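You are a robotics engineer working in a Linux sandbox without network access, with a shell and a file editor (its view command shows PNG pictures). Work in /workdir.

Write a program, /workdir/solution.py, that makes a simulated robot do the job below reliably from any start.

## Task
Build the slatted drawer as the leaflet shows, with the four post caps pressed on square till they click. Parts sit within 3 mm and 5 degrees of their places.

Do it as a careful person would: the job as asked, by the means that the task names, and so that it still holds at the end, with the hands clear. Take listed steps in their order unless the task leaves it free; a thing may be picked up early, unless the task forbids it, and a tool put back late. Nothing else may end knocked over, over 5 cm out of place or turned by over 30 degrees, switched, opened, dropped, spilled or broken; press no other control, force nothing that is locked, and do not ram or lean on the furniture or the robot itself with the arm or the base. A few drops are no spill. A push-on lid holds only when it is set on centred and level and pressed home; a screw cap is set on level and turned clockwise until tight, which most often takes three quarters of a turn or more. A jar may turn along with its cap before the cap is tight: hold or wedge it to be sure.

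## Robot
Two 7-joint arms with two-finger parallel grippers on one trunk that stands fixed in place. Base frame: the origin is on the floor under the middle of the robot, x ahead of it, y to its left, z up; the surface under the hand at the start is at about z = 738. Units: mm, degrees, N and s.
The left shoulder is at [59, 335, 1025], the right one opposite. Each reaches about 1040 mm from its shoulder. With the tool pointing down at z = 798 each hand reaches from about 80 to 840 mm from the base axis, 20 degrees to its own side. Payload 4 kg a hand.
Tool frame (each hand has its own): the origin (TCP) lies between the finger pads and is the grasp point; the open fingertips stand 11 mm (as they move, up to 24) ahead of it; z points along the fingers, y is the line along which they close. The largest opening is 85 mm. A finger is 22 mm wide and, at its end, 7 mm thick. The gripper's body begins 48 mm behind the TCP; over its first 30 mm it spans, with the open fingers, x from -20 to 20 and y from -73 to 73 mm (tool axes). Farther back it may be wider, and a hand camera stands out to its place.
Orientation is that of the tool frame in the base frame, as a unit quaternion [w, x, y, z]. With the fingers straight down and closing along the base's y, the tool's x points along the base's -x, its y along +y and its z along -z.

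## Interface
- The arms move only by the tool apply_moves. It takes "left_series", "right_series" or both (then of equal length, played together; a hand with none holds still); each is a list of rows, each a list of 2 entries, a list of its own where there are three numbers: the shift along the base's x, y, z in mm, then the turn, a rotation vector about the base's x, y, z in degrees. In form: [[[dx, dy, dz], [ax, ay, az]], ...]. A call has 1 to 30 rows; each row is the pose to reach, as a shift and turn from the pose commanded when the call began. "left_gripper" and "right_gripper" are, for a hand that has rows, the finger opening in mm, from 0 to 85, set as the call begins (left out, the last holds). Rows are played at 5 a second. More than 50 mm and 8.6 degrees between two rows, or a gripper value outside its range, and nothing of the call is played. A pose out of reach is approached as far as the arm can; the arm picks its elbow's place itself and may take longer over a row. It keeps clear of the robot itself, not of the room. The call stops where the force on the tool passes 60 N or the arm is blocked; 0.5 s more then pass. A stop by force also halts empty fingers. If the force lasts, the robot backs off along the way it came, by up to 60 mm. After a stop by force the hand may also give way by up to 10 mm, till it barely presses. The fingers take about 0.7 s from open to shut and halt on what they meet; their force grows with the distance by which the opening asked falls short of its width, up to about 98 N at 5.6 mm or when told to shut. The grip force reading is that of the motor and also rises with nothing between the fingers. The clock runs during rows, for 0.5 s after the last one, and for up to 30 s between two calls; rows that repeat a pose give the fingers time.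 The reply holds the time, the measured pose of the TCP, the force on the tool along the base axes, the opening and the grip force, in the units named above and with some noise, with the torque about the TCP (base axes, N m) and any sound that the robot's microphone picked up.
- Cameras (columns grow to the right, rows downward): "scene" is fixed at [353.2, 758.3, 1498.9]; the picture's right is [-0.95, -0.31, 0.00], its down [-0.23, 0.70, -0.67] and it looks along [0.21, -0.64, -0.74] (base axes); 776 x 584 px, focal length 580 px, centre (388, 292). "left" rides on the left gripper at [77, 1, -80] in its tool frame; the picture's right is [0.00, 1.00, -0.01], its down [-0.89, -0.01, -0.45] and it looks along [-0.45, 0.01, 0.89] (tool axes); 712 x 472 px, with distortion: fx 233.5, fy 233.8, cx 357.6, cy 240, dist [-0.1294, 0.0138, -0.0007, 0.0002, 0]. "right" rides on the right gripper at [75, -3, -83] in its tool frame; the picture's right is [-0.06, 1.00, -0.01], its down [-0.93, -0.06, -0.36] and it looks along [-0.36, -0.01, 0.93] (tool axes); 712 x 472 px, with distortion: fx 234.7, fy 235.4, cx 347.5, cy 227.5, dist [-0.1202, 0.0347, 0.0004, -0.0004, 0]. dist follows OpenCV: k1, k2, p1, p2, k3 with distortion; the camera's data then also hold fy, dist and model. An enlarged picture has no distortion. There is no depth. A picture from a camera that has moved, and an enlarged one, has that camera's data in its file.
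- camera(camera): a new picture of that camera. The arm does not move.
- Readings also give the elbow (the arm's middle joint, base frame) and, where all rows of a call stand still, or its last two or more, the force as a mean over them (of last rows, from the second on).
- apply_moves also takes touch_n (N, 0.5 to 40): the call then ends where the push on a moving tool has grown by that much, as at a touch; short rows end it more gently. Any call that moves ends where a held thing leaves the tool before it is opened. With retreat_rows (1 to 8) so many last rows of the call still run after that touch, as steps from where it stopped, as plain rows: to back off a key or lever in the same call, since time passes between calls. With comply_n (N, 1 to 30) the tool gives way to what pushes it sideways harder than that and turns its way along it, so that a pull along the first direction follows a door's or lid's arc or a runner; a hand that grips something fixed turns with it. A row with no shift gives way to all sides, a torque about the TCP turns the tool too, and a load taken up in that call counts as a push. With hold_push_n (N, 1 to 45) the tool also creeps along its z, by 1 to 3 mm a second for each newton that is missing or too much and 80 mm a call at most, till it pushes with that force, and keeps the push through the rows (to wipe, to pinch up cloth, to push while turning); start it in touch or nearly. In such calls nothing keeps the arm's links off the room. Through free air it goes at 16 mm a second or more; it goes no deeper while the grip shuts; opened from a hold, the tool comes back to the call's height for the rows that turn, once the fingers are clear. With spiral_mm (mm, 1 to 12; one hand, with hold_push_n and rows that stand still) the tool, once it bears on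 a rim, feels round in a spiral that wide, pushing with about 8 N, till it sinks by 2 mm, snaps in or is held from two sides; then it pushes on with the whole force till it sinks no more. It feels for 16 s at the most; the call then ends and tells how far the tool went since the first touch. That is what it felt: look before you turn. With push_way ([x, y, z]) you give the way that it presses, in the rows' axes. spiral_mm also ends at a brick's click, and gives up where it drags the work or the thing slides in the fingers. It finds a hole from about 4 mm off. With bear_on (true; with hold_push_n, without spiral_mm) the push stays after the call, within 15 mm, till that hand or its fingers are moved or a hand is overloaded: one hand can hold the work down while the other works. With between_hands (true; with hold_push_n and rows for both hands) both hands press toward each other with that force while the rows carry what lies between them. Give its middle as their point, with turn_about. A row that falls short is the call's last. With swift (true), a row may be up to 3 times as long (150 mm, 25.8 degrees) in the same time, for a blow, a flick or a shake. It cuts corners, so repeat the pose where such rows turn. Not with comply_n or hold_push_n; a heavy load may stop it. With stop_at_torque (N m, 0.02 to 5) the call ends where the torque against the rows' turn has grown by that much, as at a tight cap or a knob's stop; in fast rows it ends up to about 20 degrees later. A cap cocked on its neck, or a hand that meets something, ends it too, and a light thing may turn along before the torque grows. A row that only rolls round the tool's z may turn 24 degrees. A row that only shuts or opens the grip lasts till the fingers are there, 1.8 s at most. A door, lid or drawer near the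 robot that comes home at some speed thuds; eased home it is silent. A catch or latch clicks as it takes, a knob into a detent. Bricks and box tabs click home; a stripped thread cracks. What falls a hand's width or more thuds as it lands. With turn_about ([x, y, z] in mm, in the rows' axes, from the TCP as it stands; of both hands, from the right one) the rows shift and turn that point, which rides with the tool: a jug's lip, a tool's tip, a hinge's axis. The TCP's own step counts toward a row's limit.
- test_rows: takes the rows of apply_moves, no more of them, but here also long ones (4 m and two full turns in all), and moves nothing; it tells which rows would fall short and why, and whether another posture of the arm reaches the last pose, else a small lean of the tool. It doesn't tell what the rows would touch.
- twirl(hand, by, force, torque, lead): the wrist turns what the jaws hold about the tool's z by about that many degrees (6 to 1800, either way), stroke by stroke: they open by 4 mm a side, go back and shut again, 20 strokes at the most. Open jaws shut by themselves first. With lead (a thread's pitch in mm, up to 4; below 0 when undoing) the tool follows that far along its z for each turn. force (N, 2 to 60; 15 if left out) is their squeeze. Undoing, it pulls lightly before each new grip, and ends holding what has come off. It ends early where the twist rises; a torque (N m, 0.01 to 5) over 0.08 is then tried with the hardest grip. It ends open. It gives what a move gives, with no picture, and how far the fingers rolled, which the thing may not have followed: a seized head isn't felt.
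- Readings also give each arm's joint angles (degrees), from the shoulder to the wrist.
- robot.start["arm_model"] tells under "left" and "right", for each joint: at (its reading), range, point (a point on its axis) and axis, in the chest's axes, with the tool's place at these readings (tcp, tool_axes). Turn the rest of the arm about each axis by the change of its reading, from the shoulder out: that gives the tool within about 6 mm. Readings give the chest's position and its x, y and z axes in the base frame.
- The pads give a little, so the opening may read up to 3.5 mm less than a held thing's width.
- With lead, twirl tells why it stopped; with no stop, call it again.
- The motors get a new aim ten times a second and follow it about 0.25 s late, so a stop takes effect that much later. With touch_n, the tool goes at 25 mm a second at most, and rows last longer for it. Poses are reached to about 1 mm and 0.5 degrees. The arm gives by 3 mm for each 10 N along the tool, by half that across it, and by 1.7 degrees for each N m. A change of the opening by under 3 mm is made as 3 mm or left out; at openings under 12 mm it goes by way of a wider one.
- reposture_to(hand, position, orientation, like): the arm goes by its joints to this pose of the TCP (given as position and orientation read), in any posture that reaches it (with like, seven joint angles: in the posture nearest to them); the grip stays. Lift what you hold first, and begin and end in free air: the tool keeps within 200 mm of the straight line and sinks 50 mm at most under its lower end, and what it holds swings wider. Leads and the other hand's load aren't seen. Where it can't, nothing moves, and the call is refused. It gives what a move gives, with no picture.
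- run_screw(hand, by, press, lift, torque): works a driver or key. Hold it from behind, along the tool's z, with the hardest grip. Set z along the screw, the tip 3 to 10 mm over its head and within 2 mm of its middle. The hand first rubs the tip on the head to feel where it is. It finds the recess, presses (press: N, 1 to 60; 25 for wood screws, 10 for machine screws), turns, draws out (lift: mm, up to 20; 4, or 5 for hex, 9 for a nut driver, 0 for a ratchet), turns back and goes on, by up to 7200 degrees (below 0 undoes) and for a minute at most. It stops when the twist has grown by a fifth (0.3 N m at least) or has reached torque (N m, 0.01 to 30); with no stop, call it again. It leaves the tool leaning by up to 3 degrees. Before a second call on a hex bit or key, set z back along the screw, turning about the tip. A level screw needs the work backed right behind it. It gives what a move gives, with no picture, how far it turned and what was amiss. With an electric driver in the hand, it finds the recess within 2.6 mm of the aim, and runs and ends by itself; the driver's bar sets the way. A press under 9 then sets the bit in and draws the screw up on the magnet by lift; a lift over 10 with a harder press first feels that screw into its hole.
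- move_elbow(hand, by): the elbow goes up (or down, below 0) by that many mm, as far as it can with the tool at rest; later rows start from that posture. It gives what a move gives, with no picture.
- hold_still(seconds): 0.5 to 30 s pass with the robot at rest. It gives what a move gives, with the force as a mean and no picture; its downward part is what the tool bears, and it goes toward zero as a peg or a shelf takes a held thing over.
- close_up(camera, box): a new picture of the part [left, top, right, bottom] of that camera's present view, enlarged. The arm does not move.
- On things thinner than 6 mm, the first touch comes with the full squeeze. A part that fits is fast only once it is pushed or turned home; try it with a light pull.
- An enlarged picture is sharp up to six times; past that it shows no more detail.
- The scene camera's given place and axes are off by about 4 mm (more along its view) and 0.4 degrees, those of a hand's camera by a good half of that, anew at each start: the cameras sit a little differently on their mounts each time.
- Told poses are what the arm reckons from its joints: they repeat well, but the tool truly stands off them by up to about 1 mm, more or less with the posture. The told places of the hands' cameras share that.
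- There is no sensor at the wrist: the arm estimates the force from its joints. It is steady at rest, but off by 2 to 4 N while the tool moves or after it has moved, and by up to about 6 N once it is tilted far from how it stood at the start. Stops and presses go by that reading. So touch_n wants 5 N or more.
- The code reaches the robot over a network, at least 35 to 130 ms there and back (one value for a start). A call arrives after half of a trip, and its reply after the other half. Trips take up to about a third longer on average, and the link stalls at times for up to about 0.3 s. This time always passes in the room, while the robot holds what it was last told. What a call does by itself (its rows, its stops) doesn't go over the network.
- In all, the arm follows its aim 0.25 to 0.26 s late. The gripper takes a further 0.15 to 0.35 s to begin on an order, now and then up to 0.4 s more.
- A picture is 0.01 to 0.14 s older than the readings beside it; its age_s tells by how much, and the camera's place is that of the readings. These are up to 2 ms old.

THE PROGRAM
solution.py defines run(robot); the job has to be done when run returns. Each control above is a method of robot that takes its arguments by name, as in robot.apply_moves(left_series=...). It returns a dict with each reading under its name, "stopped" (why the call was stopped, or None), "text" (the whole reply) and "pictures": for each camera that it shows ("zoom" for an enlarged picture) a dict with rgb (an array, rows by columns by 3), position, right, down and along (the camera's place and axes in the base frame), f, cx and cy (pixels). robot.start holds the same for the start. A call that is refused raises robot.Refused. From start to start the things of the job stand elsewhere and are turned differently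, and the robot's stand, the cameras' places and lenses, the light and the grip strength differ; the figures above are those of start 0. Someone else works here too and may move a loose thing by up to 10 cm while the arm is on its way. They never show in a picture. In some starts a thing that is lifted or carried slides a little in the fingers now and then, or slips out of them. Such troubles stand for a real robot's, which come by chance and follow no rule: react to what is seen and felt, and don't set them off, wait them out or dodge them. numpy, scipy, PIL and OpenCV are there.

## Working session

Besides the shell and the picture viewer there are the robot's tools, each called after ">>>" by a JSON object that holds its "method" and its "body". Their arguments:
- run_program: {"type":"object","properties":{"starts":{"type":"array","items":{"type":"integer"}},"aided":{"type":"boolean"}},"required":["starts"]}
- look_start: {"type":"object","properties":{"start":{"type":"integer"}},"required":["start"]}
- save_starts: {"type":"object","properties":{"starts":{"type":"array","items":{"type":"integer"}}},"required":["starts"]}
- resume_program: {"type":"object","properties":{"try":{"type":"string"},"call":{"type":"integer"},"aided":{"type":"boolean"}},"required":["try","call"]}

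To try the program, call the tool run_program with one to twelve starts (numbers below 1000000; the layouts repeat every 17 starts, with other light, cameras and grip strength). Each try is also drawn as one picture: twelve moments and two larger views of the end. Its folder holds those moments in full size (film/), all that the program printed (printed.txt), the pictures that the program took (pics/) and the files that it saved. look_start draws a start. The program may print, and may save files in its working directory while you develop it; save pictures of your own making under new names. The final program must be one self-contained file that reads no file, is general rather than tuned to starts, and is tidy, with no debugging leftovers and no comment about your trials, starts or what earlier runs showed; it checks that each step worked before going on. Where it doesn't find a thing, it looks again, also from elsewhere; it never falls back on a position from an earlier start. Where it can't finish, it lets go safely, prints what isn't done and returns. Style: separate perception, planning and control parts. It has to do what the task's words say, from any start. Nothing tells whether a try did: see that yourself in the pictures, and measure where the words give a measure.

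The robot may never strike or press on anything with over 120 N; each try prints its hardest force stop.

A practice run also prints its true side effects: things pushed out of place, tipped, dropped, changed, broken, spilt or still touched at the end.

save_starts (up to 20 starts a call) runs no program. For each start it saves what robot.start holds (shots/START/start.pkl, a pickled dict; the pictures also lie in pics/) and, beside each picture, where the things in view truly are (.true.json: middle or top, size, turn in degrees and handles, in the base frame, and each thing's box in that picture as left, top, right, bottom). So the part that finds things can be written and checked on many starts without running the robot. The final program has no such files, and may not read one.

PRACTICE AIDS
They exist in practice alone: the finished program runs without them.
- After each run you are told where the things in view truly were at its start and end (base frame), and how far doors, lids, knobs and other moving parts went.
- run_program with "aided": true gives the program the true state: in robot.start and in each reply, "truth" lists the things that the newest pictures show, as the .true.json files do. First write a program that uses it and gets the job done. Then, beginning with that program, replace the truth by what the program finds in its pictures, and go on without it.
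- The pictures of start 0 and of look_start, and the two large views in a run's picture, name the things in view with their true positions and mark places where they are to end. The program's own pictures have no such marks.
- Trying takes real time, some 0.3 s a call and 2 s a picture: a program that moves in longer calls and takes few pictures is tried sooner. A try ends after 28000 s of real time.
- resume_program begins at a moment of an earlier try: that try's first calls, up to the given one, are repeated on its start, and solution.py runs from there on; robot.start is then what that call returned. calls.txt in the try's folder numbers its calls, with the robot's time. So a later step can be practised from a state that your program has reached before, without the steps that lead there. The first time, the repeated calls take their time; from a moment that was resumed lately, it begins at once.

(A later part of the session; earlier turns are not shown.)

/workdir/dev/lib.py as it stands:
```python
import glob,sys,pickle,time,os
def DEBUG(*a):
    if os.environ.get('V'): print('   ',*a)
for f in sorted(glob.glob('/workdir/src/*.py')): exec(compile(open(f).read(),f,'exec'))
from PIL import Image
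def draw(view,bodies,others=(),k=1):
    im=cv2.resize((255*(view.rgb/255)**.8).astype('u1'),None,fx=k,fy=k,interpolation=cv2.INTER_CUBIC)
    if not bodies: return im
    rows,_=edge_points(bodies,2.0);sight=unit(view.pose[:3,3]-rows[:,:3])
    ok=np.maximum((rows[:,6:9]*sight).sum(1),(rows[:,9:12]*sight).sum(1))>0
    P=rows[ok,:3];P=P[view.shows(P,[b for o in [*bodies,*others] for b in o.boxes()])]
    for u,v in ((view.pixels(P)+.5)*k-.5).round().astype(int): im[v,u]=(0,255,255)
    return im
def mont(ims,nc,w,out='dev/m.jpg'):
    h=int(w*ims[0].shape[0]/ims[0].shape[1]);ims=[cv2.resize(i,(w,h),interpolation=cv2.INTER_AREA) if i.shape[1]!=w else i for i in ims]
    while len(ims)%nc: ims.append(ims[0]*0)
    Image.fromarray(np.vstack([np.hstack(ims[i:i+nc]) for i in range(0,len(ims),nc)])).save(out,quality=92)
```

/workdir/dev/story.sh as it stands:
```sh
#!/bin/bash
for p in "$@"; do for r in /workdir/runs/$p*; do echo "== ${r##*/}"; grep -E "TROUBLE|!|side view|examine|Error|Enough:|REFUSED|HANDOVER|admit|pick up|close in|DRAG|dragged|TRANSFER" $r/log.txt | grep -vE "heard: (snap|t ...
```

```bash
cd /workdir && cat src/e_planning.py
```

```text
# ======================================================================================
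# Planning
# ======================================================================================

ROW_SHIFT, ROW_TURN = 42.0, 7.8     # the longest row in free air
HOVER = 20.0                        # a carried part waits this far over its opening
MEETING_HEIGHT = 270.0              # over the table, where the hands meet
STANDOFF = 70.0                     # a hand nears the other one in a straight line from this far
LOOK = 22.0                         # the fingertips wait this far over a part


class Arm:
    """What one arm can reach, judged in its elbow-up posture."""
    UPPER, FORE, HAND = 420.8, 314.4, 309.5
    FAR, NEAR, ZENITH = 724.0, 275.0, 370.0

    def __init__(self, side, start):
        self.sign = 1 if side == "left" else -1
        self.shoulder = np.add(start["arm_model"][side]["point"][1], start["chest position"])

    def wrist(self, pose):
        return pose[:3, 3] - self.HAND * pose[:3, 2] - self.shoulder

    def posture(self, pose):
        """The seven joint angles."""
        wrist, upper, fore = self.wrist(pose), self.UPPER, self.FORE
        span = np.clip(norm(wrist), upper - fore + 1, upper + fore - 1)
        rise = np.degrees(np.arccos((upper ** 2 + span ** 2 - fore ** 2) / (2 * upper * span)))
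        bend = np.degrees(np.arccos((span ** 2 - upper ** 2 - fore ** 2) / (2 * upper * fore)))
        pitch = angle_between(Z, wrist) - rise
        rest = turn(-(pitch + bend) * Y) @ turn(-heading(wrist) * Z) @ pose[:3, :3]
        return np.array([-self.sign * heading(wrist), pitch, 0, bend, self.sign * heading(rest[:, 2]),
                         angle_between(Z, rest[:, 2]), -self.sign * heading(rest[2])])

    def span(self, height):
        """How near and how far from the shoulder's axis the wrist may be at a height.

        The near limit also keeps the upper arm off the vertical, where the shoulder would flip.
        """
        far, near, zenith = (np.sqrt(max(radius ** 2 - rise ** 2, 0)) for radius, rise in (
            (self.FAR, height), (self.NEAR, height), (self.ZENITH, height - self.UPPER)))
        return max(near, zenith), far

    def clamp(self, pose):
        """The nearest pose at the same height that is in reach."""
        wrist = self.wrist(pose)
        out = wrist * (X + Y)
        return shifted(pose, unit(out) * np.clip(norm(out), *self.span(wrist[2])) - out)

    def strain(self, pose):
        """A cost that grows toward the arm's limits and is infinite beyond them."""
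        wrist = self.wrist(pose)
        near, far = self.span(wrist[2])
        slack = min(norm(wrist[:2]) - near, far - norm(wrist[:2]))
        if slack < 0:
            return np.inf
        swivel, bend, roll = np.abs(self.posture(pose)[4:])
        if swivel > 110 or not 15 < bend < 111 or roll > 152:
            return np.inf
        return 2 * ramp(slack, 25, 0) + 2 * ramp(roll, 110, 152) + 2 * ramp(bend, 30, 15)

    def poses_between(self, start, goal, roll):
        """Closely spaced poses that keep the last joint, now at `roll`, within its range."""
        def coordinates(pose, roll):
            lean, spin = lean_and_spin(pose[:3, :3])
            near = heading(self.wrist(pose)) - self.sign * roll
            return np.array([*pose[:3, 3], *lean, near + wrap(spin - near)])

        a, b = coordinates(start, roll), coordinates(goal, self.posture(goal)[6])
        count = int(max(norm(b[:3] - a[:3]) / 30, norm(b[3:] - a[3:]) / 8)) + 2
        return [tool_pose(c[:3], c[6], c[3:6]) for c in np.linspace(a, b, count)]


class Solid:
    """Boxes, with points along their edges, for measuring clearances."""

    def __init__(self, boxes):
        self.boxes = boxes
        self.extents = np.array([np.sort(box.corners(), axis=0)[[0, -1]] for box in boxes])
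        self.points = np.vstack([box.outline(np.clip(box.half.min() / 2, 4, 12)) for box in boxes])

    @staticmethod
    def hand(gap, held=None):
        """A hand and what it holds, in the tool frame."""
        return Solid(finger_boxes(gap) + HOUSING_BOXES + (held.boxes() if held else []))

    def clearance(self, other, pose, enough=30.0):
        """The least distance, up to `enough`, to `other` placed at `pose`."""
        for solid, points in ((self, carry(pose, other.points)), (other, carry(inverse(pose), self.points))):
            low, high = solid.extents[:, 0] - max(enough, 0), solid.extents[:, 1] + max(enough, 0)
            points = points[np.all((points > low.min(axis=0)) & (points < high.max(axis=0)), axis=1)]
            if len(points):
                near = np.all((points.max(axis=0) > low) & (points.min(axis=0) < high), axis=1)
                enough = min([enough] + [solid.boxes[k].distance(points).min() for k in np.flatnonzero(near)])
        return enough


@cache
def gripping_hand(opening, width):
    """The room that a hand needs to close from `opening` on `width`, in the tool frame."""
    return Solid(finger_boxes(opening) + finger_boxes(width) + HOUSING_BOXES)


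def room_of(bodies, boxes=()):
    return Solid([*boxes, *(box for body in bodies
                            for box in (body.boxes() if body.kind in (POST, LONG, SHORT) else [body.bounds()]))])


def plan_route(arm, start, goal, roll, hull, room, floor):
    """Poses up, across and down again, with `hull` above `floor` and clear of `room`."""
    across = arm.poses_between(start, goal, roll)
    arch = np.sin(np.linspace(0, np.pi, len(across)))
    routes = []
    for rise, pull in ((0, 0), (40, 0), (0, 90), (40, 160), (90, 60), (150, 0), (150, 120)):
        lifts = [max(0, floor + rise - carry(pose, hull.points)[:, 2].min()) for pose in across]
        route = [raised(start, lift) for lift in np.arange(25, lifts[0] - 10, 25)]
        route += [shifted(pose, lift * Z - pull * bow * X) for pose, lift, bow in zip(across, lifts, arch)]
        route += [raised(goal, lift) for lift in np.arange(25, lifts[-1] - 10, 25)[::-1]]
        route = [arm.clamp(pose) for pose in route]
        wanted = min(room.clearance(hull, pose, 25.0) for pose in (start, goal))
        spare = min(room.clearance(hull, pose) for pose in route) - wanted
        routes.append((spare, route + [goal]))
        if spare > -1:
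            break
    return max(routes, key=lambda pair: pair[0])[1]


def pace(path):
    """Rows along a path that start and end gently."""
    steps = [max(np.divide(difference(a, b), (ROW_SHIFT, ROW_TURN))) for a, b in zip(path, path[1:])]
    marks = np.cumsum([0, *steps]) + 1e-6 * np.arange(len(path))
    for count in itertools.count(1):
        speeds = np.minimum(1, 0.35 * np.minimum(np.arange(count) + 1, count - np.arange(count)))
        if speeds.sum() >= marks[-1]:
            break
    places = np.interp(np.cumsum(speeds) / speeds.sum() * marks[-1], marks, np.arange(len(path)))
    return [blend(path[int(at)], path[int(np.ceil(at))], at % 1) for at in places]


@dataclass
class Grip:
    """A way to hold a part: the tool's pose in the part's frame."""
    pose: np.ndarray
    width: float
    opening: float
    cost: float


GRIP_FLOOR = {POST: 66.5, LONG: 22.0, SHORT: 22.0, DIVIDER: 53.0, CAP: 2.5}
GRIP_WIDTH = {POST: 26.0, LONG: 8.0, SHORT: 8.0, DIVIDER: 8.0, CAP: 30.0}
GRIP_OFFSETS = {LONG: (0, 22, -22, 55, -55), SHORT: (0, 22, -22), DIVIDER: (0, 22, -22)}
PAD = 11.0      # half a finger's width


def grips_on(part):
    """Grips from above, tilted about the line along which the fingers close."""
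    width, own = GRIP_WIDTH[part.kind] * part.scale, Solid(part.at(np.eye(4)).boxes())
    housing = Solid(HOUSING_BOXES)
    spins = (0, 180) if part.kind in GRIP_OFFSETS else (0, 90, 180, 270)
    grips = []
    for spin, tilt, offset in itertools.product(spins, range(-40, 41, 10), GRIP_OFFSETS.get(part.kind, (0,))):
        lean = turn(tilt * Y)
        level = GRIP_FLOOR[part.kind] * part.scale + PAD * np.abs(lean[2]).sum()
        pose = (upright(0, 0, level, spin) @ frame(offset * part.scale * X, lean @ FINGERS_DOWN)
                @ frame((PAD - fingertip(width)) * Z))
        if own.clearance(housing, pose) > 5:
            grips.append(Grip(pose, width, width + (14 if width < 15 else 18), abs(offset) / 8 + (tilt / 12) ** 2))
    return grips


def grips_round(part):
    """Grips from all sides, for a part that lies anyhow."""
    core, own, axes = part.at(np.eye(4)).core(), Solid(part.at(np.eye(4)).boxes()), np.eye(3)
    housing, grips = Solid(HOUSING_BOXES), []
    for closing, approach, along in itertools.permutations(range(3)):
        overhang = 4.5 if (part.kind, closing, along) == (DIVIDER, 2, 0) else 0     # keeps off the tab
        width, extent, slack = 2 * core.half[closing], 2 * core.half[approach], core.half[along] + overhang - PAD
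        fingers, count = Solid(finger_boxes(width + 2)), int(slack / 16)
        depths = {min(extent - 2.2, 2 * PAD), np.clip(extent - 2.2, 1.4 * PAD, 2 * PAD)} if width < 81 else ()
        for depth, way, spin, tilt, step in itertools.product(
                depths, (1, -1), (1, -1), range(-45, 46, 15), range(-count, count + 1)):
            y, z, lean = spin * axes[closing], way * axes[approach], turn(tilt * Y)
            offset = step * slack / max(count, 1)
            inward = depth - extent / 2 - PAD * np.abs(lean[2]).sum()
            pads = frame(offset * axes[along] + inward * z, np.column_stack([np.cross(y, z), y, z]) @ lean)
            pose = core.pose @ pads @ frame((PAD - fingertip(width)) * Z)
            if own.clearance(fingers, pose, 1) > 0 and own.clearance(housing, pose, 6) > 5:
                cost = abs(offset) / 25 + (tilt / min(depth, 15)) ** 2 + 15 / depth
                grips.append(Grip(pose, width, min(width + 11, 85), cost))
    return sorted(grips, key=lambda grip: grip.cost)


def clear_height(spot):
    """How far over `spot` a part is free of it."""
    return HOVER + (spot.depth * spot.base.scale if spot and spot.base else 0)


@dataclass
class Transfer:
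    hand: object    # None where the part already stands as it should
    part: Body
    grip: Grip
    spot: Spot
    seat: Spot      # the seat that this fills; None for a stopover
    cost: float


def cheapest(transfers):
    """The cheapest of the transfers that can be made, or None."""
    return min((way for way in transfers if np.isfinite(way.cost)), key=lambda way: way.cost, default=None)


class Planner:
    """Chooses hands, grips and, where no grip serves at both ends, a place to regrip."""
    REGRIP_COST = 10.0

    def __init__(self, scene, hands, kind, grips=None, margin=2.0):
        self.scene, self.hands = scene, hands
        self.margin = margin    # the least clearance between the hand's boxes and other things
        self.grips = grips or grips_on(Body(kind, np.eye(4), scene.scale))
        self.rooms, self.crowdings, self.tables = {}, {}, {}

    def crowding(self, pose, grip, part):
        """A cost that grows as the hand that grips a part at `pose` nears things other than `part`."""
        tool, hull = pose @ grip.pose, gripping_hand(grip.opening, grip.width)
        key = (tuple(np.round(tool[:3], 2).flat), part)
        if key not in self.crowdings:
            if part not in self.rooms:
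                self.rooms[part] = room_of(self.scene.apart_from([part]))
            spare = self.rooms[part].clearance(hull, tool) - self.margin
            low = carry(tool, hull.points)[:, 2].min() - min(self.scene.table, pose[2, 3])
            self.crowdings[key] = 12 / (spare + 2) if spare > 0 and low > 0.5 else np.inf
        return self.crowdings[key]

    def wariness(self, tool):
        """A cost for doing again what went wrong before."""
        return 2.5 * sum(max(difference(tool, other)) < 25 for other in self.scene.mishaps)

    def strains(self, pose, lift):
        """For each hand and grip, the cost of holding a part at `pose` and `lift` higher."""
        return np.array([[grip.cost + max(hand.arm.strain(raised(pose @ grip.pose, up)) for up in (0, lift))
                          for grip in self.grips] for hand in self.hands])

    def costs(self, pose, lift, part):
        key = (pose.tobytes(), lift, part)
        if key not in self.tables:
            table = self.strains(pose, lift)
            for k in np.flatnonzero(np.isfinite(table).any(axis=0)):
                table[:, k] += self.crowding(pose, self.grips[k], part) + self.wariness(pose @ self.grips[k].pose)
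            self.tables[key] = table
        return self.tables[key]

    def pick_costs(self, part):
        if part not in self.scene.bodies:
            return np.zeros(1)
        return self.costs(part.pose, max(clear_height(part.spot), 55), part)

    def put_costs(self, part, spot):
        """The costs of putting a part in `spot`, once what waits there has been taken out."""
        close = part in self.scene.bodies and norm(part.pose[:3, 3] - spot.pose[:3, 3]) < 150
        gone = self.scene.occupant(spot) or (part if close else None)
        return self.costs(spot.pose, max(clear_height(spot), 45), gone)

    def transfer(self, part, spot, seat=None, rest=0.0):
        costs = self.pick_costs(part) + self.put_costs(part, spot) + rest
        hand, grip = np.unravel_index(np.argmin(costs), costs.shape)
        return Transfer(self.hands[hand], part, self.grips[grip], spot, seat, costs.min())

    def first_transfer(self, part, seat, regrip=True):
        """The first transfer on the cheapest way of `part` to `seat`."""
        goals = seat.turns(part.shape.symmetry)
        for goal in goals:
            if part.base is seat.base and max(difference(goal.pose, part.pose)) < 8:
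                return Transfer(None, part, None, goal, seat, 0.0)
        ways = [self.transfer(part, goal, seat) for goal in goals]
        if regrip and min(way.cost for way in ways) > self.REGRIP_COST + self.pick_costs(part).min():
            ends = np.min([self.put_costs(part, goal) for goal in goals], axis=0)
            for stop in self.scene.stopovers(seat):
                onward = (self.put_costs(part, stop) + ends).min() + self.REGRIP_COST
                ways.append(self.transfer(part, stop, None, onward))
        return min(ways, key=lambda way: way.cost)

    def next_transfers(self, parts, seats):
        """Shares `parts` out among `seats`; returns the first transfers that can be made now."""
        chosen = []
        for regrip in (False, True) if parts else ():
            ways = [[self.first_transfer(part, seat, regrip) for seat in seats] for part in parts]
            pairs = linear_sum_assignment([[min(way.cost, 1e3) ** 2 for way in row] for row in ways])
            chosen = [ways[i][k] for i, k in zip(*pairs)]
            if max(way.cost for way in chosen) < 1.5 * self.REGRIP_COST:
                break
        return [way for way in chosen
                if np.isfinite(way.cost) and self.scene.occupant(way.spot) in (None, way.part)]

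    def put_by(self, part):
        """The easiest way of a part to a place where it can wait, if there is any."""
        return cheapest(self.transfer(part, spot) for spot in self.scene.stores(part.kind, part.middle()))


def way_out_for(cap, scene, hands):
    """A transfer to more room for a cap that the drawer's walls would hem in; None if it can stay."""
    if not scene.by_the_drawer(cap):
        return None
    now, later = Planner(scene, hands, CAP), Planner(scene.finished(), hands, CAP)
    costs = {spot: later.put_costs(cap, spot).min() for spot in scene.stores(CAP, cap.middle())}
    return cheapest(now.transfer(cap, spot, None, cost)
                    for spot, cost in costs.items() if cost + 3 < later.pick_costs(cap).min())


def meeting(arms, tools, table):
    """Where in mid-air a part lets two arms take their `tools` poses, given in its frame.

    Returns the strain and the part's pose. The hands come down from both sides in a V.
    """
    down = unit(sum(tool[:3, 2] for tool in tools))
    aside = unit(sum(-arm.sign * tool[:3, 2] for arm, tool in zip(arms, tools)))
    centred = frame(rotation=np.array([np.cross(down, aside), aside, -down])) @ frame(-tools[0][:3, 3])
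    options = []
    for x, pitch, yaw in itertools.product((520, 440, 600), (-15, 0, -35), (0, 25, -25)):
        pose = frame((x, 0, table + MEETING_HEIGHT), turn(yaw * Z) @ turn(pitch * Y)) @ centred
        strain = sum(arm.strain(pose @ tool) for arm, tool in zip(arms, tools))
        if np.isfinite(strain):
            strain += sum(arm.strain(backed(pose @ tool, STANDOFF)) for arm, tool in zip(arms, tools))
        options.append((strain, pose))
        if strain < 0.5:
            break
    return min(options, key=lambda option: option[0])


class Relay:
    """Plans how a part goes from hand to hand until it is held so that it can be put in."""

    def __init__(self, scene, hands, part, seats):
        self.scene, self.hands, self.part = scene, hands, part
        self.grips = grips_round(part)
        planner = Planner(scene, hands, part.kind)
        stops = scene.stopovers(seats[0]) if seats else scene.stores(part.kind, part.middle())
        goals = [goal for seat in seats for goal in seat.turns(part.shape.symmetry)]
        costs = np.min([np.full((len(hands), len(planner.grips)), np.inf),
                        *(planner.put_costs(part, goal) for goal in goals),
                        *(planner.put_costs(part, stop) + planner.REGRIP_COST for stop in stops)], axis=0)
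        tops = part.at(np.eye(4)).ways_up()
        self.last_grips = {hand: [replace(planner.grips[k], pose=top.pose @ planner.grips[k].pose)
                                  for k in np.argsort(row)[:30] if np.isfinite(row[k]) for top in tops]
                           for hand, row in zip(hands, costs)}

    def meet(self, giver, hold, taker, grip):
        """The part's pose in which `taker` can take it with `grip`, if there is any."""
        hulls = [gripping_hand(each.opening, each.width) for each in (hold, grip)]
        if (55 < angle_between(hold.pose[:3, 2], grip.pose[:3, 2]) < 175
                and hulls[0].clearance(hulls[1], inverse(hold.pose) @ grip.pose, 4) > 2.5):
            strain, pose = meeting([giver.arm, taker.arm], [hold.pose, grip.pose], self.scene.table)
            if np.isfinite(strain):
                return pose
        return None

    def hand_over(self, giver, hold, legs):
        """The other hand's grip and the part's pose for the first of so many hand-overs, or None."""
        taker = self.hands[giver is self.hands[0]]
        for grip in self.last_grips[taker] if legs == 1 else self.grips[:40]:
            pose = self.meet(giver, hold, taker, grip)
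            if pose is not None and (legs == 1 or self.hand_over(taker, grip, legs - 1)):
                return grip, pose
        return None

    def pick_up(self):
        """The hand and the grip with which to take the part from where it lies, or None."""
        options = []
        for hand in self.hands:
            for grips, counts in ((self.last_grips[hand], (0,)), (self.grips, (1, 2))):
                costs = Planner(self.scene, [hand], self.part.kind, grips).pick_costs(self.part)[0]
                options += [(cost + 8 * legs, legs, hand, grip)
                            for cost, grip in zip(costs, grips) if np.isfinite(cost) for legs in counts]
        for cost, legs, hand, grip in sorted(options, key=lambda option: option[0])[:40]:
            if not legs or self.hand_over(hand, grip, legs):
                DEBUG("  pick up", self.part.kind, hand.side, round(cost - 8 * legs, 1), "legs", legs, "width", round(grip.width), "lean", round(angle_between((self.part.pose @ grip.pose)[:3, 2], -Z)), len(options) // 2)
                return hand, grip
        return None


def side_views(board, pads):
    """Tool poses, in a held board's frame, from which a camera looks along the closing line of the `pads`."""
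    middle = inverse(board.pose) @ frame(board.middle(), pads[:3, :3])
    return [middle @ frame(rotation=turn(face * X) @ turn(spin * Z)) @ frame((-36, 0, -150))
            for face in (90, -90) for spin in (0, 180)]


def free_slides(scene, part, ways, most):
    """The shortest paths, of up to `most` strides along `ways`, on which a fallen part meets nothing."""
    room, lying, middle = room_of(scene.apart_from([part])), room_of([part]), part.middle()
    squeeze = min(room.clearance(lying, frame(3 * Z)) - 2.5, 1)
    margin = min(within(scene.outline, middle), 80)
    paths, tried = [[np.zeros(3)]], {(0, 0, 0)}
    for path in paths:
        for shift in path[-1] + 15 * ways if len(path) <= most else ():
            if (tuple(np.round(shift)) not in tried and within(scene.outline, middle + shift) >= margin
                    and room.clearance(lying, frame(shift + 3 * Z), 2) > squeeze):
                paths.append(path + [shift])
            tried.add(tuple(np.round(shift)))
    return paths[1:]


def ways_into_the_open(scene, arms, part):
    """Where fingertips can bear on a fallen part, each with a slide that gives it room; the best first."""
    box, up = part.bounds(), part.uppermost()
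    middle, end = part.middle(), box.half.max() * box.pose[:3, np.argmax(box.half)]
    ways = turn(np.outer((0, 180, 90, 270), Z)) @ unit(end * (X + Y) + 1e-3 * X)
    if angle_between(up, Z) > 35 or part.foot() > scene.table + 4:
        # Fingers on its top would slip, or drag what it lies on: a short push frees one end instead.
        return [(middle - np.sign(end @ path[1]) * end - 1.6 * PAD * unit(path[1]), path)
                for path in free_slides(scene, part, ways[:2], 4)[::-1]]
    flat, options = part.levelled(), []
    room, laid = room_of(scene.apart_from([part])), room_of([flat])
    for path in free_slides(scene, part, ways, 24):
        clear = room.clearance(laid, frame(path[-1] + (scene.table - flat.foot()) * Z), 40)
        reach = min(norm((middle + path[-1] - arm.shoulder)[:2]) for arm in arms)
        if clear > 2:
            options.append((len(path) + 250 / clear + ((reach - 440) / 100) ** 4, path))
    top = middle + (flat.top() - flat.foot()) / 2 * up
    return [(top, path) for _, path in sorted(options, key=lambda option: option[0])[:20]]


def fingertip_path(scene, hands, part, place, shifts):
    """The hand and its poses for setting shut fingertips at a `place` on `part` and moving them, or None."""
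    room, options = room_of(scene.apart_from([part])), []
    leans = [np.zeros(3)] + [angle * turn(way * Z) @ X for angle in (14, 28) for way in range(0, 360, 45)]
    for hand, spin, lean in itertools.product(hands, range(0, 360, 30), leans):
        pose = backed(tool_pose(place, yaw_of(part.pose) + spin, lean), fingertip(0))
        path = [shifted(pose, shift) for shift in shifts]
        options.append((norm(lean) / 5 + max(map(hand.arm.strain, [raised(pose, 40), *path[::-3]])), hand, path))
    for cost, hand, path in sorted(options, key=lambda option: option[0]):
        if np.isfinite(cost) and all(room.clearance(gripping_hand(0, 0), pose, 4) > 3 for pose in path):
            return hand, path
    return None


def plan_drag(scene, hands, part):
    ways = ways_into_the_open(scene, [hand.arm for hand in hands], part)
    return next(filter(None, (fingertip_path(scene, hands, part, *way) for way in ways)), None)


def slide_motions(rack, distance, yaw):
    """The steps of an arc square to a rack's slots, the only way that a part in it can lead it."""
    shares = np.linspace(0, 1, int(max(abs(distance) / 5, abs(yaw) / 2)) + 2)[1:]
    halves = [upright(0, 0, 0, share * yaw / 2) for share in shares]
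    return [rack.pose @ half @ frame(share * distance * Y) @ half @ inverse(rack.pose)
            for share, half in zip(shares, halves)]


def slide_nearer(scene, hands, farthest):
    """The slide that brings a rack's `farthest` part within reach; no steps if it can stay."""
    group, planner = scene.group(farthest), Planner(scene, hands, farthest.kind)
    rack, room, load = group[0], room_of(scene.apart_from(group)), room_of(group)
    best, best_cost = [], planner.strains(farthest.pose, 55).min() - 7
    for distance, yaw in itertools.product(range(0, 140, 10), sorted(range(-32, 33, 8), key=abs)):
        motions = slide_motions(rack, -distance * np.sign(rack.pose[0, 1]), yaw)
        cost = distance / 60 + abs(yaw) / 12
        if cost < best_cost:
            cost += planner.strains(motions[-1] @ farthest.pose, 55).min()
        if cost < best_cost and min(room.clearance(load, motion) for motion in motions[::-3]) > 5:
            best, best_cost = motions, cost
    return best


def slide_back(scene, rack, home):
    """The slide of a rack toward `home`, as far as its way is free; no steps if it is as good as there."""
    group, yaw = scene.group(rack), wrap(yaw_of(home) - yaw_of(rack.pose), 180)
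    room, load = room_of(scene.apart_from(group)), room_of(group)
    distance = carry(inverse(rack.pose @ upright(0, 0, 0, yaw / 2)), home[:3, 3])[1]
    squeeze = min(room.clearance(load, np.eye(4)) - 2, 2)
    motions = list(itertools.takewhile(lambda motion: room.clearance(load, motion) > squeeze,
                                       slide_motions(rack, distance, yaw)))
    return motions if len(motions) > 3 else []
```

```bash
cd /workdir && cat src/g_job.py | head -330
```

```text
# ======================================================================================
# The job
# ======================================================================================

SURVEY_HEIGHT = 1070.0
SURVEY = [(440, 520), (440, 380), (440, 235), (440, 90), (590, 110), (600, 250), (600, 390), (580, 520)]
SURVEY_CHANGES = [(0, 0, 0), (45, -65, 25), (-35, -35, -25)]    # x, y and spin, for looking from elsewhere
NUDGES = [(0, 0), (0, 0), (1.5, 0), (-1.5, 0), (0, 1.5), (0, -1.5), (3, 0), (-3, 0), (0, 3), (0, -3)]
MARGINS = (2.0, -2.5)   # the hand's clearance: as a rule, and where it has to brush past a loose part
MOST_TRANSFERS = 16     # in one go at a step
MOST_SETBACKS = 6       # in a row, with no further part built


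def surroundings(body, margin=(40, 45, 0)):
    """The corners of the space round a body that a close look should take in."""
    return Box(body.bounds().pose, body.bounds().half + margin).corners()


class Builder:
    def __init__(self, robot):
        self.hands = [Hand(robot, "left"), Hand(robot, "right")]
        self.scene = Scene()
        self.steps = []
        self.inspected = []         # for each step that has been looked over, its parts
        self.survey_changes = itertools.cycle(SURVEY_CHANGES)
        self.rack_home = None       # where the short rack stood, while it is slid nearer
        self.rack_tries = 3         # how often sliding it back may still hold the job up

    def partner(self, hand):
        return self.hands[hand is self.hands[0]]

    def loads(self):
        return [hand.load for hand in self.hands if hand.load]

    def load_planner(self, hand):
        return Planner(self.scene, [hand], hand.load.kind, [hand.hold()])

    # ---- Getting about ----

    def travel(self, hand, goal, opening=None):
        """Takes a hand over everything on the table to `goal`, with the other hand out of the way."""
        self.park(self.partner(hand))
        self.go(hand, goal, opening)

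    def go(self, hand, goal, opening=None):
        scene, other = self.scene, self.partner(hand)
        hull = Solid.hand(max(hand.gap, opening or 0), hand.load)
        room = room_of(scene.bodies + ([other.held()] if other.load else []), other.boxes())
        floor = scene.table + 150 * scene.scale
        route = plan_route(hand.arm, hand.aim, goal, hand.joints[6], hull, room, floor)
        hand.follow(route, opening)

    def park(self, hand):
        pose = tool_pose((SURVEY[0][0], hand.arm.sign * SURVEY[0][1], SURVEY_HEIGHT), -90 * hand.arm.sign)
        if difference(hand.aim, pose)[0] > 10:
            self.go(hand, pose, None if hand.load else 30)
            hand.relax()

    # ---- Looking round ----

    def survey(self):
        """Pictures of the whole table, from other places than the last time."""
        views, (ahead, aside, spin) = [], next(self.survey_changes)
        for hand, (x, y) in itertools.product(self.hands, SURVEY):
            sign = hand.arm.sign
            pose = tool_pose((x + ahead, sign * (y + aside), SURVEY_HEIGHT), sign * (spin - 90))
            self.travel(hand, hand.arm.clamp(pose))
            views.append(hand.look(None, hand.held().boxes() if hand.load else ()))
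        return views

    def feel_bottom(self):
        """Touches the bottom's top face with shut fingers, and returns its height."""
        bottom = self.scene.bottom
        spots = [bottom.pose @ tool_pose((x, 0, fingertip(0)), spin) for x, spin in ((-35, 0), (35, 180))]
        hand, pose = min(itertools.product(self.hands, spots), key=lambda pair: pair[0].arm.strain(pair[1]))
        self.travel(hand, raised(pose, 30), 0)
        views = [hand.look()]
        if not hand.feel(raised(pose, -20), 6, 2):
            raise Trouble("the drawer bottom is not where it was seen")
        top = hand.pose[2, 3] - fingertip(0)
        hand.follow([raised(pose, 60)])
        return top, views

    def views_round(self, hand, place, height, points=None):
        """Pictures from four sides of a place, from `height` over it."""
        sign, views = hand.arm.sign, []
        out = unit((place - hand.arm.shoulder) * (X + Y))
        aside = np.cross(Z, out)
        for spin, lean in ((-125, -10 * aside), (-80, 25 * sign * out - 15 * aside),
                           (0, -28 * aside), (125, -10 * aside)):
            pose = tool_pose(place + height * Z, heading(out) + sign * spin, lean)
            self.travel(hand, hand.arm.clamp(pose), 30)
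            views.append(hand.look(points))
        return views

    def close_views(self, body):
        """Pictures round a thing, by the nearer of the empty hands."""
        place = body.middle()
        hand = min(self.hands, key=lambda hand: (bool(hand.load), -hand.arm.sign * place[1]))
        return self.views_round(hand, place, self.scene.table + 185 - place[2])

    def views_round_bottom(self, hand, height):
        bottom = self.scene.bottom
        corners = np.vstack([body.bounds().corners() for body in self.scene.group(bottom)])
        return self.views_round(hand, bottom.pose[:3, 3], height, corners)

    def get_bearings(self):
        """Measures the bottom, the cameras and the table's height, then finds all other things."""
        scene = self.scene = Scene()
        for hand in self.hands:
            hand.mount = Mount()
            self.park(hand)
        views = self.survey()
        balance_colours(views, scene.table)
        scene.outline = find_table(views, scene.table)
        bottom = find_bottom(views, scene, 12, 0.06)
        if bottom is None:
            raise Trouble("the drawer bottom was not found")
        scene.set_bottom(bottom)
        scene.bodies += filter(None, [find_leaflet(views, scene.table)])
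        for hand in self.hands[::-1]:
            views += self.views_round_bottom(hand, 170)
        top, near = self.feel_bottom()
        if not scene.calibrate(views + near, [hand.mount for hand in self.hands], top):
            raise Trouble("the drawer bottom could not be measured")
        scene.take_stock(views)
        scene.find_caps(views)
        self.steps = building_steps(scene.bottom)

    # ---- Taking parts ----

    def seize(self, hand, part, grip):
        """Looks closely at a part and grips it. Returns the part as it lies in the tool frame."""
        scene = self.scene
        reach_in = part.top() - part.pose[2, 3] - GRIP_FLOOR[part.kind] * scene.scale
        over, views = hand.arm.clamp(raised(part.pose @ grip.pose, reach_in + LOOK)), []
        if not scene.in_sight(part, (over @ hand.camera)[:3, 3]):
            views = self.views_round(hand, part.middle(), scene.table + 185 - part.middle()[2], surroundings(part))
        self.travel(hand, over, grip.opening)
        views.append(hand.look(surroundings(part)))
        if not (scene.track(part, views) and scene.pinpoint(part, views)):
            if not part.base:
                scene.forget([part])
            raise Trouble(f"a {part.kind} is not where it was seen")
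        if not scene.grooves_agree(part, views):
            raise Trouble("a post's grooves face another way than it seemed")
        hand.follow([raised(part.pose @ grip.pose, reach_in + 5)])
        load = hand.clasp(part, grip)
        scene.move([part], hand.pose @ inverse(grip.pose) @ inverse(part.pose))
        return load

    def draw_out(self, hand, spot):
        """Lifts the held part until it is free of `spot`."""
        seated = hand.load.at(spot.pose) if spot else hand.held()
        for force in (25, 40):
            rise = seated.foot() + clear_height(spot) - hand.held().foot()
            if rise < 3 or not hand.feel(raised(hand.aim, rise), force, 5):
                return
        raise Trouble(f"a {hand.load.kind} is stuck")

    def pick(self, hand, part, grip):
        hand.load = self.seize(hand, part, grip)
        self.scene.forget([part])
        self.draw_out(hand, part.spot)

    def let_go(self, hand):
        hand.load = None
        hand.set_fingers(hand.grip.opening)
        hand.follow([hand.arm.clamp(raised(hand.aim, 50))])

    def examine(self, hand):
        """The other hand looks from the side at how a held board has slid or turned in the fingers."""
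        if hand.load.kind not in BOARDS:
            return
        other, own = self.partner(hand), inverse(hand.load.pose)
        options = [(*meeting([hand.arm, other.arm], [own, view], self.scene.table), view)
                   for view in side_views(hand.held(), hand.pads())]
        strain, pose, view = min(options, key=lambda option: option[0])
        if not np.isfinite(strain):
            return
        self.travel(hand, pose @ own)
        self.go(other, pose @ view)
        held = hand.held()
        views = [other.look(surroundings(held, 40), hand.boxes())]
        motion = slide_in_fingers(held, hand.pads(), views)
        DEBUG("  examine", round(strain, 1), MOTION(motion, held), SHOW(views, [held], motion), CHECK(held.at(motion @ held.pose)))
        hand.load.pose = inverse(hand.pose) @ motion @ held.pose

    # ---- Putting parts in ----

    def sight(self, hand, spot):
        """Measures where `spot` and the held part are. Returns how far that part seems to have sunk."""
        held = hand.held()
        view = hand.look(np.vstack([held.bounds().corners(), surroundings(held.at(spot.pose))]))
        motion, sag = shift_in_fingers(held, hand.pads(), view)
        hand.load.pose = inverse(hand.pose) @ motion @ held.pose
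        if held.kind == CAP and hole_on_top(hand.held(), [view]):
            hand.load = hand.load.turned(180 * X)
            raise Trouble("a cap is held upside down")
        if spot.base and not self.scene.track(spot.base, [view], [hand.held()]):
            raise Trouble(f"the {spot.base.kind} is not where it was seen")
        return sag

    def lower(self, hand, spot, nudge, sag):
        """Feels the held part down into `spot`, and returns whether it went all the way in."""
        seated = shifted(spot.pose, hand.pads()[:3, :2] @ nudge) @ inverse(hand.load.pose)
        radii, height = [1.2] if spot.kind in BOARDS else [1.5, 2.3, 3.2], np.inf
        hand.follow([raised(seated, clear_height(spot) - 3)])
        while True:
            hand.feel(raised(seated, -9), 6, 3)
            before, height = height, hand.held().pose[2, 3] - spot.pose[2, 3]
            DEBUG("  sunk", spot.kind, nudge, radii, "to", round(height, 1), np.round(hand.pose[:2, 3] - seated[:2, 3], 1), hand.reading("ft_force"))
            if height < 4.5 or (height < 8.5 and abs(height - sag) < 2.5):
                return True
            if spot.kind in BOARDS and height > max(1.3 * TAB, before - 12):
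                return False    # caught by one end; more pushing would turn it in the fingers
            if height > before - 2:
                if not radii:
                    return False
                hand.wiggle(radii.pop(0))

    def insert(self, hand, spot):
        """Lines the held part up over its spot and feels it in."""
        for attempt, nudge in enumerate(NUDGES):
            self.travel(hand, raised(spot.pose, clear_height(spot)) @ inverse(hand.load.pose))
            sag = self.sight(hand, spot)
            if (attempt or abs(sag) < 9) and self.lower(hand, spot, nudge, sag):
                return
            self.draw_out(hand, spot)
            self.examine(hand)
            if not np.isfinite(self.load_planner(hand).transfer(hand.held(), spot).cost):
                break
        raise Trouble(f"a {spot.kind} does not go in")

    def put(self, hand, spot, seat):
        """Puts the held part in `spot`, lets go and checks how it stands."""
        scene = self.scene
        hand.clicked = False
        self.insert(hand, spot)
        home = seat and (spot.kind != CAP or hand.press())
        part = Body(spot.kind, spot.pose, scene.scale, spot)
        scene.bodies.append(part)
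        self.let_go(hand)
        views = [hand.look(surroundings(part))]
        stands = scene.track(part, views) and scene.confirm(part, views)
        if home and scene.grooves_agree(part, views):
            scene.built[seat] = part
        if not stands:
            raise Trouble(f"a {part.kind} does not stand as it was put")

    def press_home(self, cap):
        """Presses on a cap's top with shut fingers."""
        top = cap.pose[:3, 3] + CAP_HEIGHT * cap.scale * Z
        poses = [(hand.arm.strain(raised(pose, 30)) + abs(lean), hand, pose)
                 for hand, spin, lean in itertools.product(self.hands, range(0, 360, 30), (0, 12, -12, 24, -24))
                 for pose in [tool_pose(top, spin, lean * turn(spin * Z) @ X) @ frame(-fingertip(0) * Z)]]
        _, hand, pose = min(poses, key=lambda option: option[0])
        self.travel(hand, raised(pose, 30), 0)
        hand.clicked = False
        hand.feel(raised(pose, -6), 6, 3)
        clicked = hand.press()
        hand.follow([raised(pose, 30)])
        if not clicked:
            raise Trouble("a cap does not click")

    def transfer(self, way):
        DEBUG("TRANSFER", way.part.kind, way.hand and way.hand.side, "tilt", way.grip and round(angle_between(way.grip.pose[:3, 2], -Z) * np.sign(way.grip.pose[2, 0] + 1e-9)), "cost", round(way.cost, 1), "seat" if way.seat else "stopover", np.round(way.spot.local[:3, 3]))
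        if way.hand is None:
            if way.part.kind == CAP:
                self.press_home(way.part)
            self.scene.built[way.seat] = way.part
            return
        ends = [pose @ way.grip.pose for pose in (way.part.pose, way.spot.pose)]
        try:
            if not way.hand.load:
                self.pick(way.hand, way.part, way.grip)
            self.put(way.hand, way.spot, way.seat)
        except Trouble:
            self.scene.mishaps += ends
            raise

    # ---- Parts that fell, or that turned in the fingers ----

    def seek(self, kind, views):
        """Looks closely at what, in `views`, may be a fallen part. Returns whether it was one."""
        scene = self.scene
        for suspect in scene.suspects(kind, views)[:3]:
            close = self.close_views(suspect)
            if any(scene.admit(part, close) for part in scene.suspects(kind, close, [suspect])[:2]):
                return True
        return False

    def close_in(self, hand, part, grip, blinds=()):
        """Comes at a part along the fingers, looking twice, and takes it."""
        self.go(hand, hand.arm.clamp(backed(part.pose @ grip.pose, STANDOFF)), grip.opening)
        views = [hand.look(surroundings(part, 25), blinds)]
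        hand.follow([backed(part.pose @ grip.pose, 48)])
        views.append(hand.look(surroundings(part, 25), blinds))
        others = self.scene.apart_from([part])
        seen, support = fit_stray(part, views, others, (3, 3, 3, 2, 2, 2), (8, 8, 8, 0, 0, 0))
        DEBUG("  close in", part.kind, round(support, 2), TWIST(inverse(part.pose @ grip.pose) @ seen.pose @ grip.pose), CHECK(part, part.pose @ grip.pose), CHECK(seen, part.pose @ grip.pose), SHOW(views, [seen], np.eye(4)))
        try:
            if support < 0.55:
                raise Trouble(f"a {part.kind} is not where it was thought to be")
            hand.follow([backed(seen.pose @ grip.pose, 36)])
            load = hand.clasp(seen, grip)
        except Trouble:
            self.scene.mishaps.append(seen.pose @ grip.pose)
            hand.withdraw(grip.opening, 45)
            raise
        hand.load = min(load.ways_up(), key=lambda way: way.pose[2, 2])

    def retrieve(self, stray):
        """Picks a fallen part up and puts it in or by. False if the fingers can't get at it yet."""
        way = Relay(self.scene, self.hands, stray, self.open_seats(stray.kind)).pick_up()
        if way:
            hand, grip = way
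            self.park(self.partner(hand))
            self.close_in(hand, stray, grip)
            self.scene.forget([stray])
            self.draw_out(hand, None)
            self.unload(hand, self.open_seats(stray.kind))
        return bool(way)

    def drag_out(self, parts):
        """Drags the first of `parts` that can be given more room; it then has to be looked for anew."""
        for part in parts:
            if drag := plan_drag(self.scene, self.hands, part):
```

```bash
cd /workdir && cat src/g_job.py | tail -n +331
```

```text
                self.drag(*drag)
                raise Trouble(f"a {part.kind} lay where the fingers could not close on it")

    def dislodge(self, kind):
        """Where no part of a kind can be taken as usual, deals with those on the table as with fallen ones."""
        lying = [part for part in self.supply(kind) if not part.base]
        try:
            if not any(map(self.retrieve, lying)):
                self.drag_out(lying + self.scene.strays())
                raise Trouble(f"no {kind} can be taken to its place")
        finally:
            self.scene.forget(lying)

    def drag(self, hand, path):
        """Sets shut fingers on a part, or behind it, and takes it along over the table."""
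        DEBUG("DRAG", hand.side, np.round(path[0][:3, 3]), np.round(path[-1][:3, 3]), len(path), round(angle_between(path[0][:3, 2], -Z)))
        self.travel(hand, raised(path[0], 25), 0)
        on_top = hand.feel(raised(path[0], -5), 5, 1.5)
        manner = dict(hold_push_n=6, push_way=[0, 0, -1]) if on_top else dict(touch_n=7)
        hand.play(subdivide([raised(pose, hand.aim[2, 3] - pose[2, 3]) for pose in path], 6, 2)[1:], **manner)
        DEBUG("  dragged", on_top, np.round(hand.pose[:3, 3] - path[-1][:3, 3]), hand.reading("ft_force"))
        hand.aim = hand.pose
        hand.follow([hand.arm.clamp(raised(hand.aim, 40))])

    def hand_over(self, giver, seats):
        """The other hand takes the part that `giver` holds."""
        taker, hold = self.partner(giver), giver.hold()
        relay = Relay(self.scene, self.hands, giver.held(), seats)
        way = relay.hand_over(giver, hold, 1) or relay.hand_over(giver, hold, 2)
        if not way:
            raise Trouble(f"a {giver.load.kind} cannot be held so that it goes in")
        grip, pose = way
        DEBUG("HANDOVER", giver.load.kind, giver.side, np.round(pose[:3, 3]), round(angle_between(hold.pose[:3, 2], grip.pose[:3, 2])))
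        self.travel(giver, pose @ hold.pose)
        self.close_in(taker, giver.held(), grip, giver.boxes())
        giver.withdraw(hold.opening, STANDOFF)

    def lay_down(self, hand):
        """Lays the held part on the freest place of the table."""
        scene, near = self.scene, np.array([480, 150 * hand.arm.sign])
        places = [place for radius in (125, 90, 60, 30) for place in scene.free_places(near, radius, 1)]
        pose = tool_pose((0, 0, 0), -90 * hand.arm.sign) @ inverse(hand.pads()) @ hand.pose
        hung = hand.load.at(pose @ hand.load.pose)
        pose = shifted(pose, [*[*places, near][0] - hung.middle()[:2], scene.table - hung.foot()])
        self.travel(hand, hand.arm.clamp(raised(pose, 130)))
        hand.feel(raised(pose, -10), 7)
        self.let_go(hand)

    # ---- Making room ----

    def free_caps(self):
        for cap in self.scene.loose(CAP):
            if way := way_out_for(cap, self.scene, self.hands):
                self.transfer(way)

    def racked(self, kind):
        return [part for part in self.supply(kind) if part.base and part.base.kind == SHORT_RACK]

    def slide_rack(self, motions):
        """Slides the short rack over the table by a part that stands in it."""
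        scene = self.scene
        ends = {part: Spot(part.kind, None, motions[-1] @ part.pose, 0)
                for part in self.racked(SHORT)[:1] or self.racked(DIVIDER)}
        way = cheapest(Planner(scene, self.hands, part.kind).transfer(part, end) for part, end in ends.items())
        if not way:
            raise Trouble("the rack cannot be slid")
        hand, handle, rack = way.hand, way.part, way.part.base
        DEBUG("SLIDE", way.cost, MOTION(motions[-1], rack))
        self.seize(hand, handle, way.grip)
        start = hand.aim
        stopped = hand.play([motion @ start for motion in motions], touch_n=14)
        scene.move(scene.group(rack), hand.aim @ inverse(start))
        self.let_go(hand)
        if not scene.track_led(rack, handle, [hand.look(surroundings(rack))]) or stopped:
            raise Trouble("the rack did not slide to where it should")

    def fetch_rack(self):
        """Brings the short rack nearer, if its farthest part is out of reach."""
        parts = self.racked(SHORT) + self.racked(DIVIDER)
        if len(parts) == KIT[SHORT] + KIT[DIVIDER]:
            if motions := slide_nearer(self.scene, self.hands, max(parts, key=lambda part: part.pose[0, 3])):
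                self.rack_home = parts[0].base.pose if self.rack_home is None else self.rack_home
                self.slide_rack(motions)

    def return_rack(self):
        parts = self.racked(SHORT) + self.racked(DIVIDER)
        if parts and self.rack_home is not None and self.rack_tries:
            self.rack_tries -= 1
            rack = parts[0].base
            if motions := slide_back(self.scene, rack, self.rack_home):
                self.slide_rack(motions)
            rest = inverse(self.rack_home) @ rack.pose
            if norm(rest[:2, 3]) < 35 and abs(wrap(yaw_of(rest), 180)) < 20:
                self.rack_home = None

    def shift_divider(self, slats):
        """Moves the tall divider to another slot, where it leaves the fingers more room at `slats`."""
        def hindered(place):
            return sum(norm(slat.pose[:2, 3] - place.pose[:2, 3]) < 55 for slat in slats)

        for divider in self.racked(DIVIDER):
            planner = Planner(self.scene, self.hands, DIVIDER)
            slots = [slot for slot in self.scene.stores(DIVIDER, None) if hindered(slot) < hindered(divider)]
            if way := cheapest(planner.transfer(divider, slot, None, 20 * hindered(slot)) for slot in slots):
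                self.transfer(way)

    # ---- The leaflet's steps ----

    def supply(self, kind):
        """The loose parts of a kind: first those that wait in the drawer, then from near to far."""
        scene = self.scene
        return sorted(scene.loose(kind), key=lambda part: (part.base is not scene.bottom, part.pose[0, 3]))

    def open_seats(self, kind=None):
        """The seats still to fill in the first step that isn't done."""
        left = ([seat for seat in step if seat not in self.scene.built] for step in self.steps)
        return [seat for seat in next(filter(None, left), []) if kind in (None, seat.kind)]

    def unload(self, hand, seats):
        """Takes the part that a hand holds toward one of `seats`, or else puts it by."""
        for _ in range(4 if hand.setbacks < 3 else 0):
            self.examine(hand)
            held, planner = hand.held(), self.load_planner(hand)
            ways = planner.next_transfers([held], seats) if seats and hand.setbacks < 2 else []
            if way := ways[0] if ways else planner.put_by(held):
                self.transfer(way)
                return
            try:
                self.hand_over(hand, seats)
            except Trouble:
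                if hand.load:
                    self.lay_down(hand)
                raise
            hand = self.partner(hand)
        self.lay_down(hand)
        raise Trouble(f"there is no place in reach for a {held.kind}")

    def ways_on(self, kind, margin):
        """The transfers that can be made toward the open seats; the short rack is emptied from its near end."""
        planner = Planner(self.scene, self.hands, kind, margin=margin)
        parts, seats = self.supply(kind), self.open_seats(kind)
        nearest = planner.next_transfers(parts[:len(seats)], seats) if kind == SHORT else []
        return nearest or planner.next_transfers(parts, seats)

    def advance(self):
        """Makes the hardest of the transfers toward the open seats, while there is the most room for it."""
        kinds = sorted({seat.kind for seat in self.open_seats()})
        if SHORT in kinds:
            self.free_caps()
            self.fetch_rack()
            self.shift_divider(self.supply(SHORT)[:len(self.open_seats(SHORT))])
        if DIVIDER in kinds:
            self.return_rack()
        for margin in MARGINS[:1] if CAP in kinds else MARGINS:
            if ways := [way for kind in kinds for way in self.ways_on(kind, margin)]:
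                self.transfer(max(ways, key=lambda way: way.cost))
                return
        self.dislodge(kinds[0])

    def carry_out(self, step):
        """Fills the seats of a step, and returns the parts in them."""
        for _ in range(MOST_TRANSFERS):
            parts = [self.scene.built.get(seat) for seat in step]
            if all(parts):
                return parts
            if not any(map(self.retrieve, self.scene.strays())):
                self.drag_out(filter(self.scene.by_the_drawer, self.scene.strays()))
                self.advance()
        raise Trouble(f"there is no headway with a {step[0].kind}")

    def inspect(self):
        """Looks the drawer over from all sides; what doesn't stand right counts as not built."""
        scene = self.scene
        views = [view for hand in self.hands for view in self.views_round_bottom(hand, 235)]
        scene.track(scene.bottom, views)
        amiss = [part for part in scene.built.values()
                 if not (scene.grooves_agree(part, views) and scene.confirm(part, views))]
        if amiss:
            raise Trouble(f"a {amiss[0].kind} does not stand right")

    def clear_hands(self):
        for hand in sorted(self.hands, key=lambda hand: bool(hand.load)):
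            if hand.opening == 0 and not hand.load:
                hand.set_fingers(min(hand.gap + 14, 85))
            self.park(hand)

    def recover(self):
        """Looks the whole table over, and frees the hands of what they hold."""
        self.clear_hands()
        views = self.survey()
        for part in self.scene.review(views):
            if not self.scene.confirm(part, self.close_views(part)):
                self.scene.forget([part])
        self.scene.take_stock(views, self.loads())
        for hand in self.hands:
            if hand.load:
                hand.setbacks += 1
                self.unload(hand, self.open_seats(hand.load.kind))
        for kind in KIT:
            while self.scene.missing(kind) and self.seek(kind, views):
                pass

    def attempt(self):
        if self.steps:
            self.recover()
        else:
            self.get_bearings()
        for step in self.steps:
            parts = self.carry_out(step)
            if parts not in self.inspected or step is self.steps[-1]:
                self.inspected.append(parts)
                self.inspect()

    def wind_up(self):
        """Puts by what the hands hold, slides the rack back and takes the hands clear."""
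        for hand in self.hands:
            with suppress(Trouble):
                if hand.load:
                    self.unload(hand, [])
        for action in (self.return_rack, self.clear_hands):
            with suppress(Trouble):
                action()

    def build(self):
        """Does the job. Returns None, or the trouble that it could not get past."""
        setbacks, most_built, last = 0, 0, None
        while setbacks < MOST_SETBACKS:
            try:
                self.attempt()
                last = None
                break
            except Trouble as trouble:
                DEBUG("TROUBLE", trouble)
                setbacks = setbacks + 1 if len(self.scene.built) <= most_built else 1
                most_built, last = max(most_built, len(self.scene.built)), trouble
        self.wind_up()
        return last


def run(robot):
    builder = Builder(robot)
    trouble = builder.build()
    if trouble:
        left = Counter(KIT) - Counter(part.kind for part in builder.scene.built.values())
        print(f"Not done: {trouble}. Not in place:", ", ".join(f"{n} x {kind}" for kind, n in left.items()))
    else:
        print("The drawer is built, and all four caps have clicked.")
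    if builder.rack_home is not None:
        print("Not done: the short rack is not back in its place.")
```

```bash
cd /workdir && N=40 dev/story.sh 046; cat dev/replay.py; tail -5 runs/046_start371/log.txt | cut -c1-200; ls runs/046_start371; wc -l runs/046_start371/calls.txt
```

```text
== 046_start371
 34  895.0 TROUBLE no short slat can be taken to its place
 78  957.4 TROUBLE no short slat can be taken to its place
112  999.1 TROUBLE no short slat can be taken to its place
146 1037.2 TROUBLE no short slat can be taken to its place
190 1099.8 TROUBLE no short slat can be taken to its place
224 1141.6 TROUBLE no short slat can be taken to its place
# usage: replay.py RUN [call numbers to draw,...]  -> re-runs src against the taped replies
exec(open('/workdir/dev/lib.py').read())
_t=open('/workdir/dev/tail.py').read();exec(_t[:_t.index('_run = run')])
def load_tape(run):
    T=[];f=open(f'/workdir/runs/{run}/tape.pkl','rb')
    while True:
        try: T.append(pickle.load(f))
        except EOFError: return T
def decode(r):
    r=dict(r);r['pictures']={k:dict(p,rgb=cv2.imdecode(p['rgb'],1)) for k,p in r['pictures'].items()};return r
class End(BaseException): pass
class Fake:
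    class Refused(Exception): pass
    def __init__(s,run): s.T=load_tape(run);s.start=decode(s.T[0][2]);s.i=0;_state['n']=0;s.stop=len(s.T)-1
    def __getattr__(s,name):
        def call(**kw):
            s.i+=1
            if s.i>s.stop: raise End('tape ended')
            n,k,r=s.T[s.i]
            if n!=name: raise End(f'diverged at {s.i}: {n} vs {name}')
            if isinstance(r,str): raise s.Refused(r)
            note(n,k,r);return decode(r)
        return call
IMS=[];WANT=set()
def SHOW(views,bodies,motion,screens=()):
    if _state['n'] in WANT:
        for v in views[:2]:
            K=float(os.environ.get('K',1));bb=[b.at(motion@b.pose) for b in bodies];im=draw(v,bb,screens,K)
            if K>1:
                u,w=np.int32(np.array(eval(os.environ.get('C','(356,200)')))*K);im=im[max(w-237,0):,max(u-356,0):]
            c=np.zeros((475,712,3),'u1');im=im[:475,:712];c[:im.shape[0],:im.shape[1]]=im;cv2.putText(c,'%d %s'%(_state['n'],bodies[0].kind),(5,20),0,.7,(255,0,0),2);IMS.append(c)
    return ''
_log=sys.stdout if os.environ.get('V') or sys.argv[0].endswith('replay.py') else open(os.devnull,'w')
if sys.argv[0].endswith('replay.py'):
    R=Fake(sys.argv[1]);WANT=set(eval(sys.argv[2]+',')) if len(sys.argv)>2 else set()
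    if WANT: R.stop=max(WANT)
    B=Builder(R)
    try: B.build()
    except (End,Trouble) as e: print('END',e)
    if IMS: mont(IMS,min(len(IMS),3 if len(IMS)!=4 else 2),600 if len(IMS)>4 else 712)
def mkview(r,c,tool,gap,g=None):
    v=View(decode(r)['pictures']['zoom'],Mount(c) if g is None else Mount(c,g),[b.placed(tool) for b in finger_boxes(gap)]);v.tool=tool;return v
def snaps(run):
    """yields (call, where, scene, view, load, part, spot, truth)"""
    from types import SimpleNamespace as NS
    for i,(n,k,r) in enumerate(load_tape(run)):
        if n!='close_up' or isinstance(r,str) or not r.get('snap') or k['camera']=='scene': continue
        s=r['snap'];S=Scene();S.table,S.scale,S.outline=s['table'],s['scale'],s['outline'];S.bodies=[Body(*b[:3]) for b in s['bodies']]
        sp=lambda t:t and Spot(t[0],None if t[1] is None else S.bodies[t[1]],t[2],t[3])
        for b,t in zip(S.bodies,s['bodies']):
            b.spot=sp(t[3])
            if t[4]: S.built[b.spot]=b
            if b.kind==BOTTOM: S.bottom=b
        c,l,tool,gap=s['hands'][k['camera']];_state['truth']=r.get('truth') or [];_state['n']=i
        yield NS(i=i,where=s['where'],S=S,side=k['camera'],tool=tool,mk=lambda r=r,c=c,tool=tool,gap=gap,g=s.get('gains',{}).get(k['camera']):mkview(r,c,tool,gap,g),gap=gap,load=l and Body(*l,S.scale),part=None if s['part'] is None else S.bodies[s['part']],spot=sp(s['spot']),truth=r.get('truth'),raw=s)
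   long slat err(-0.1 1.1 -1.3, 0.5 tilt 0) 
   long slat err(-0.8 1.8 -1.4, 0.5 tilt 0) 
   short slat err(0.6 0.3 -1.1, -0.5 tilt 0)
224 1141.6 TROUBLE no short slat can be taken to its place
225 1147.3 END cpu 27 n=15 worst shift 355.1 post cap yaw 62 divider tilt 3 divider
calls.txt
film
film.png
log.txt
pics
printed.txt
solution.py
tape.pkl
661 runs/046_start371/calls.txt
```

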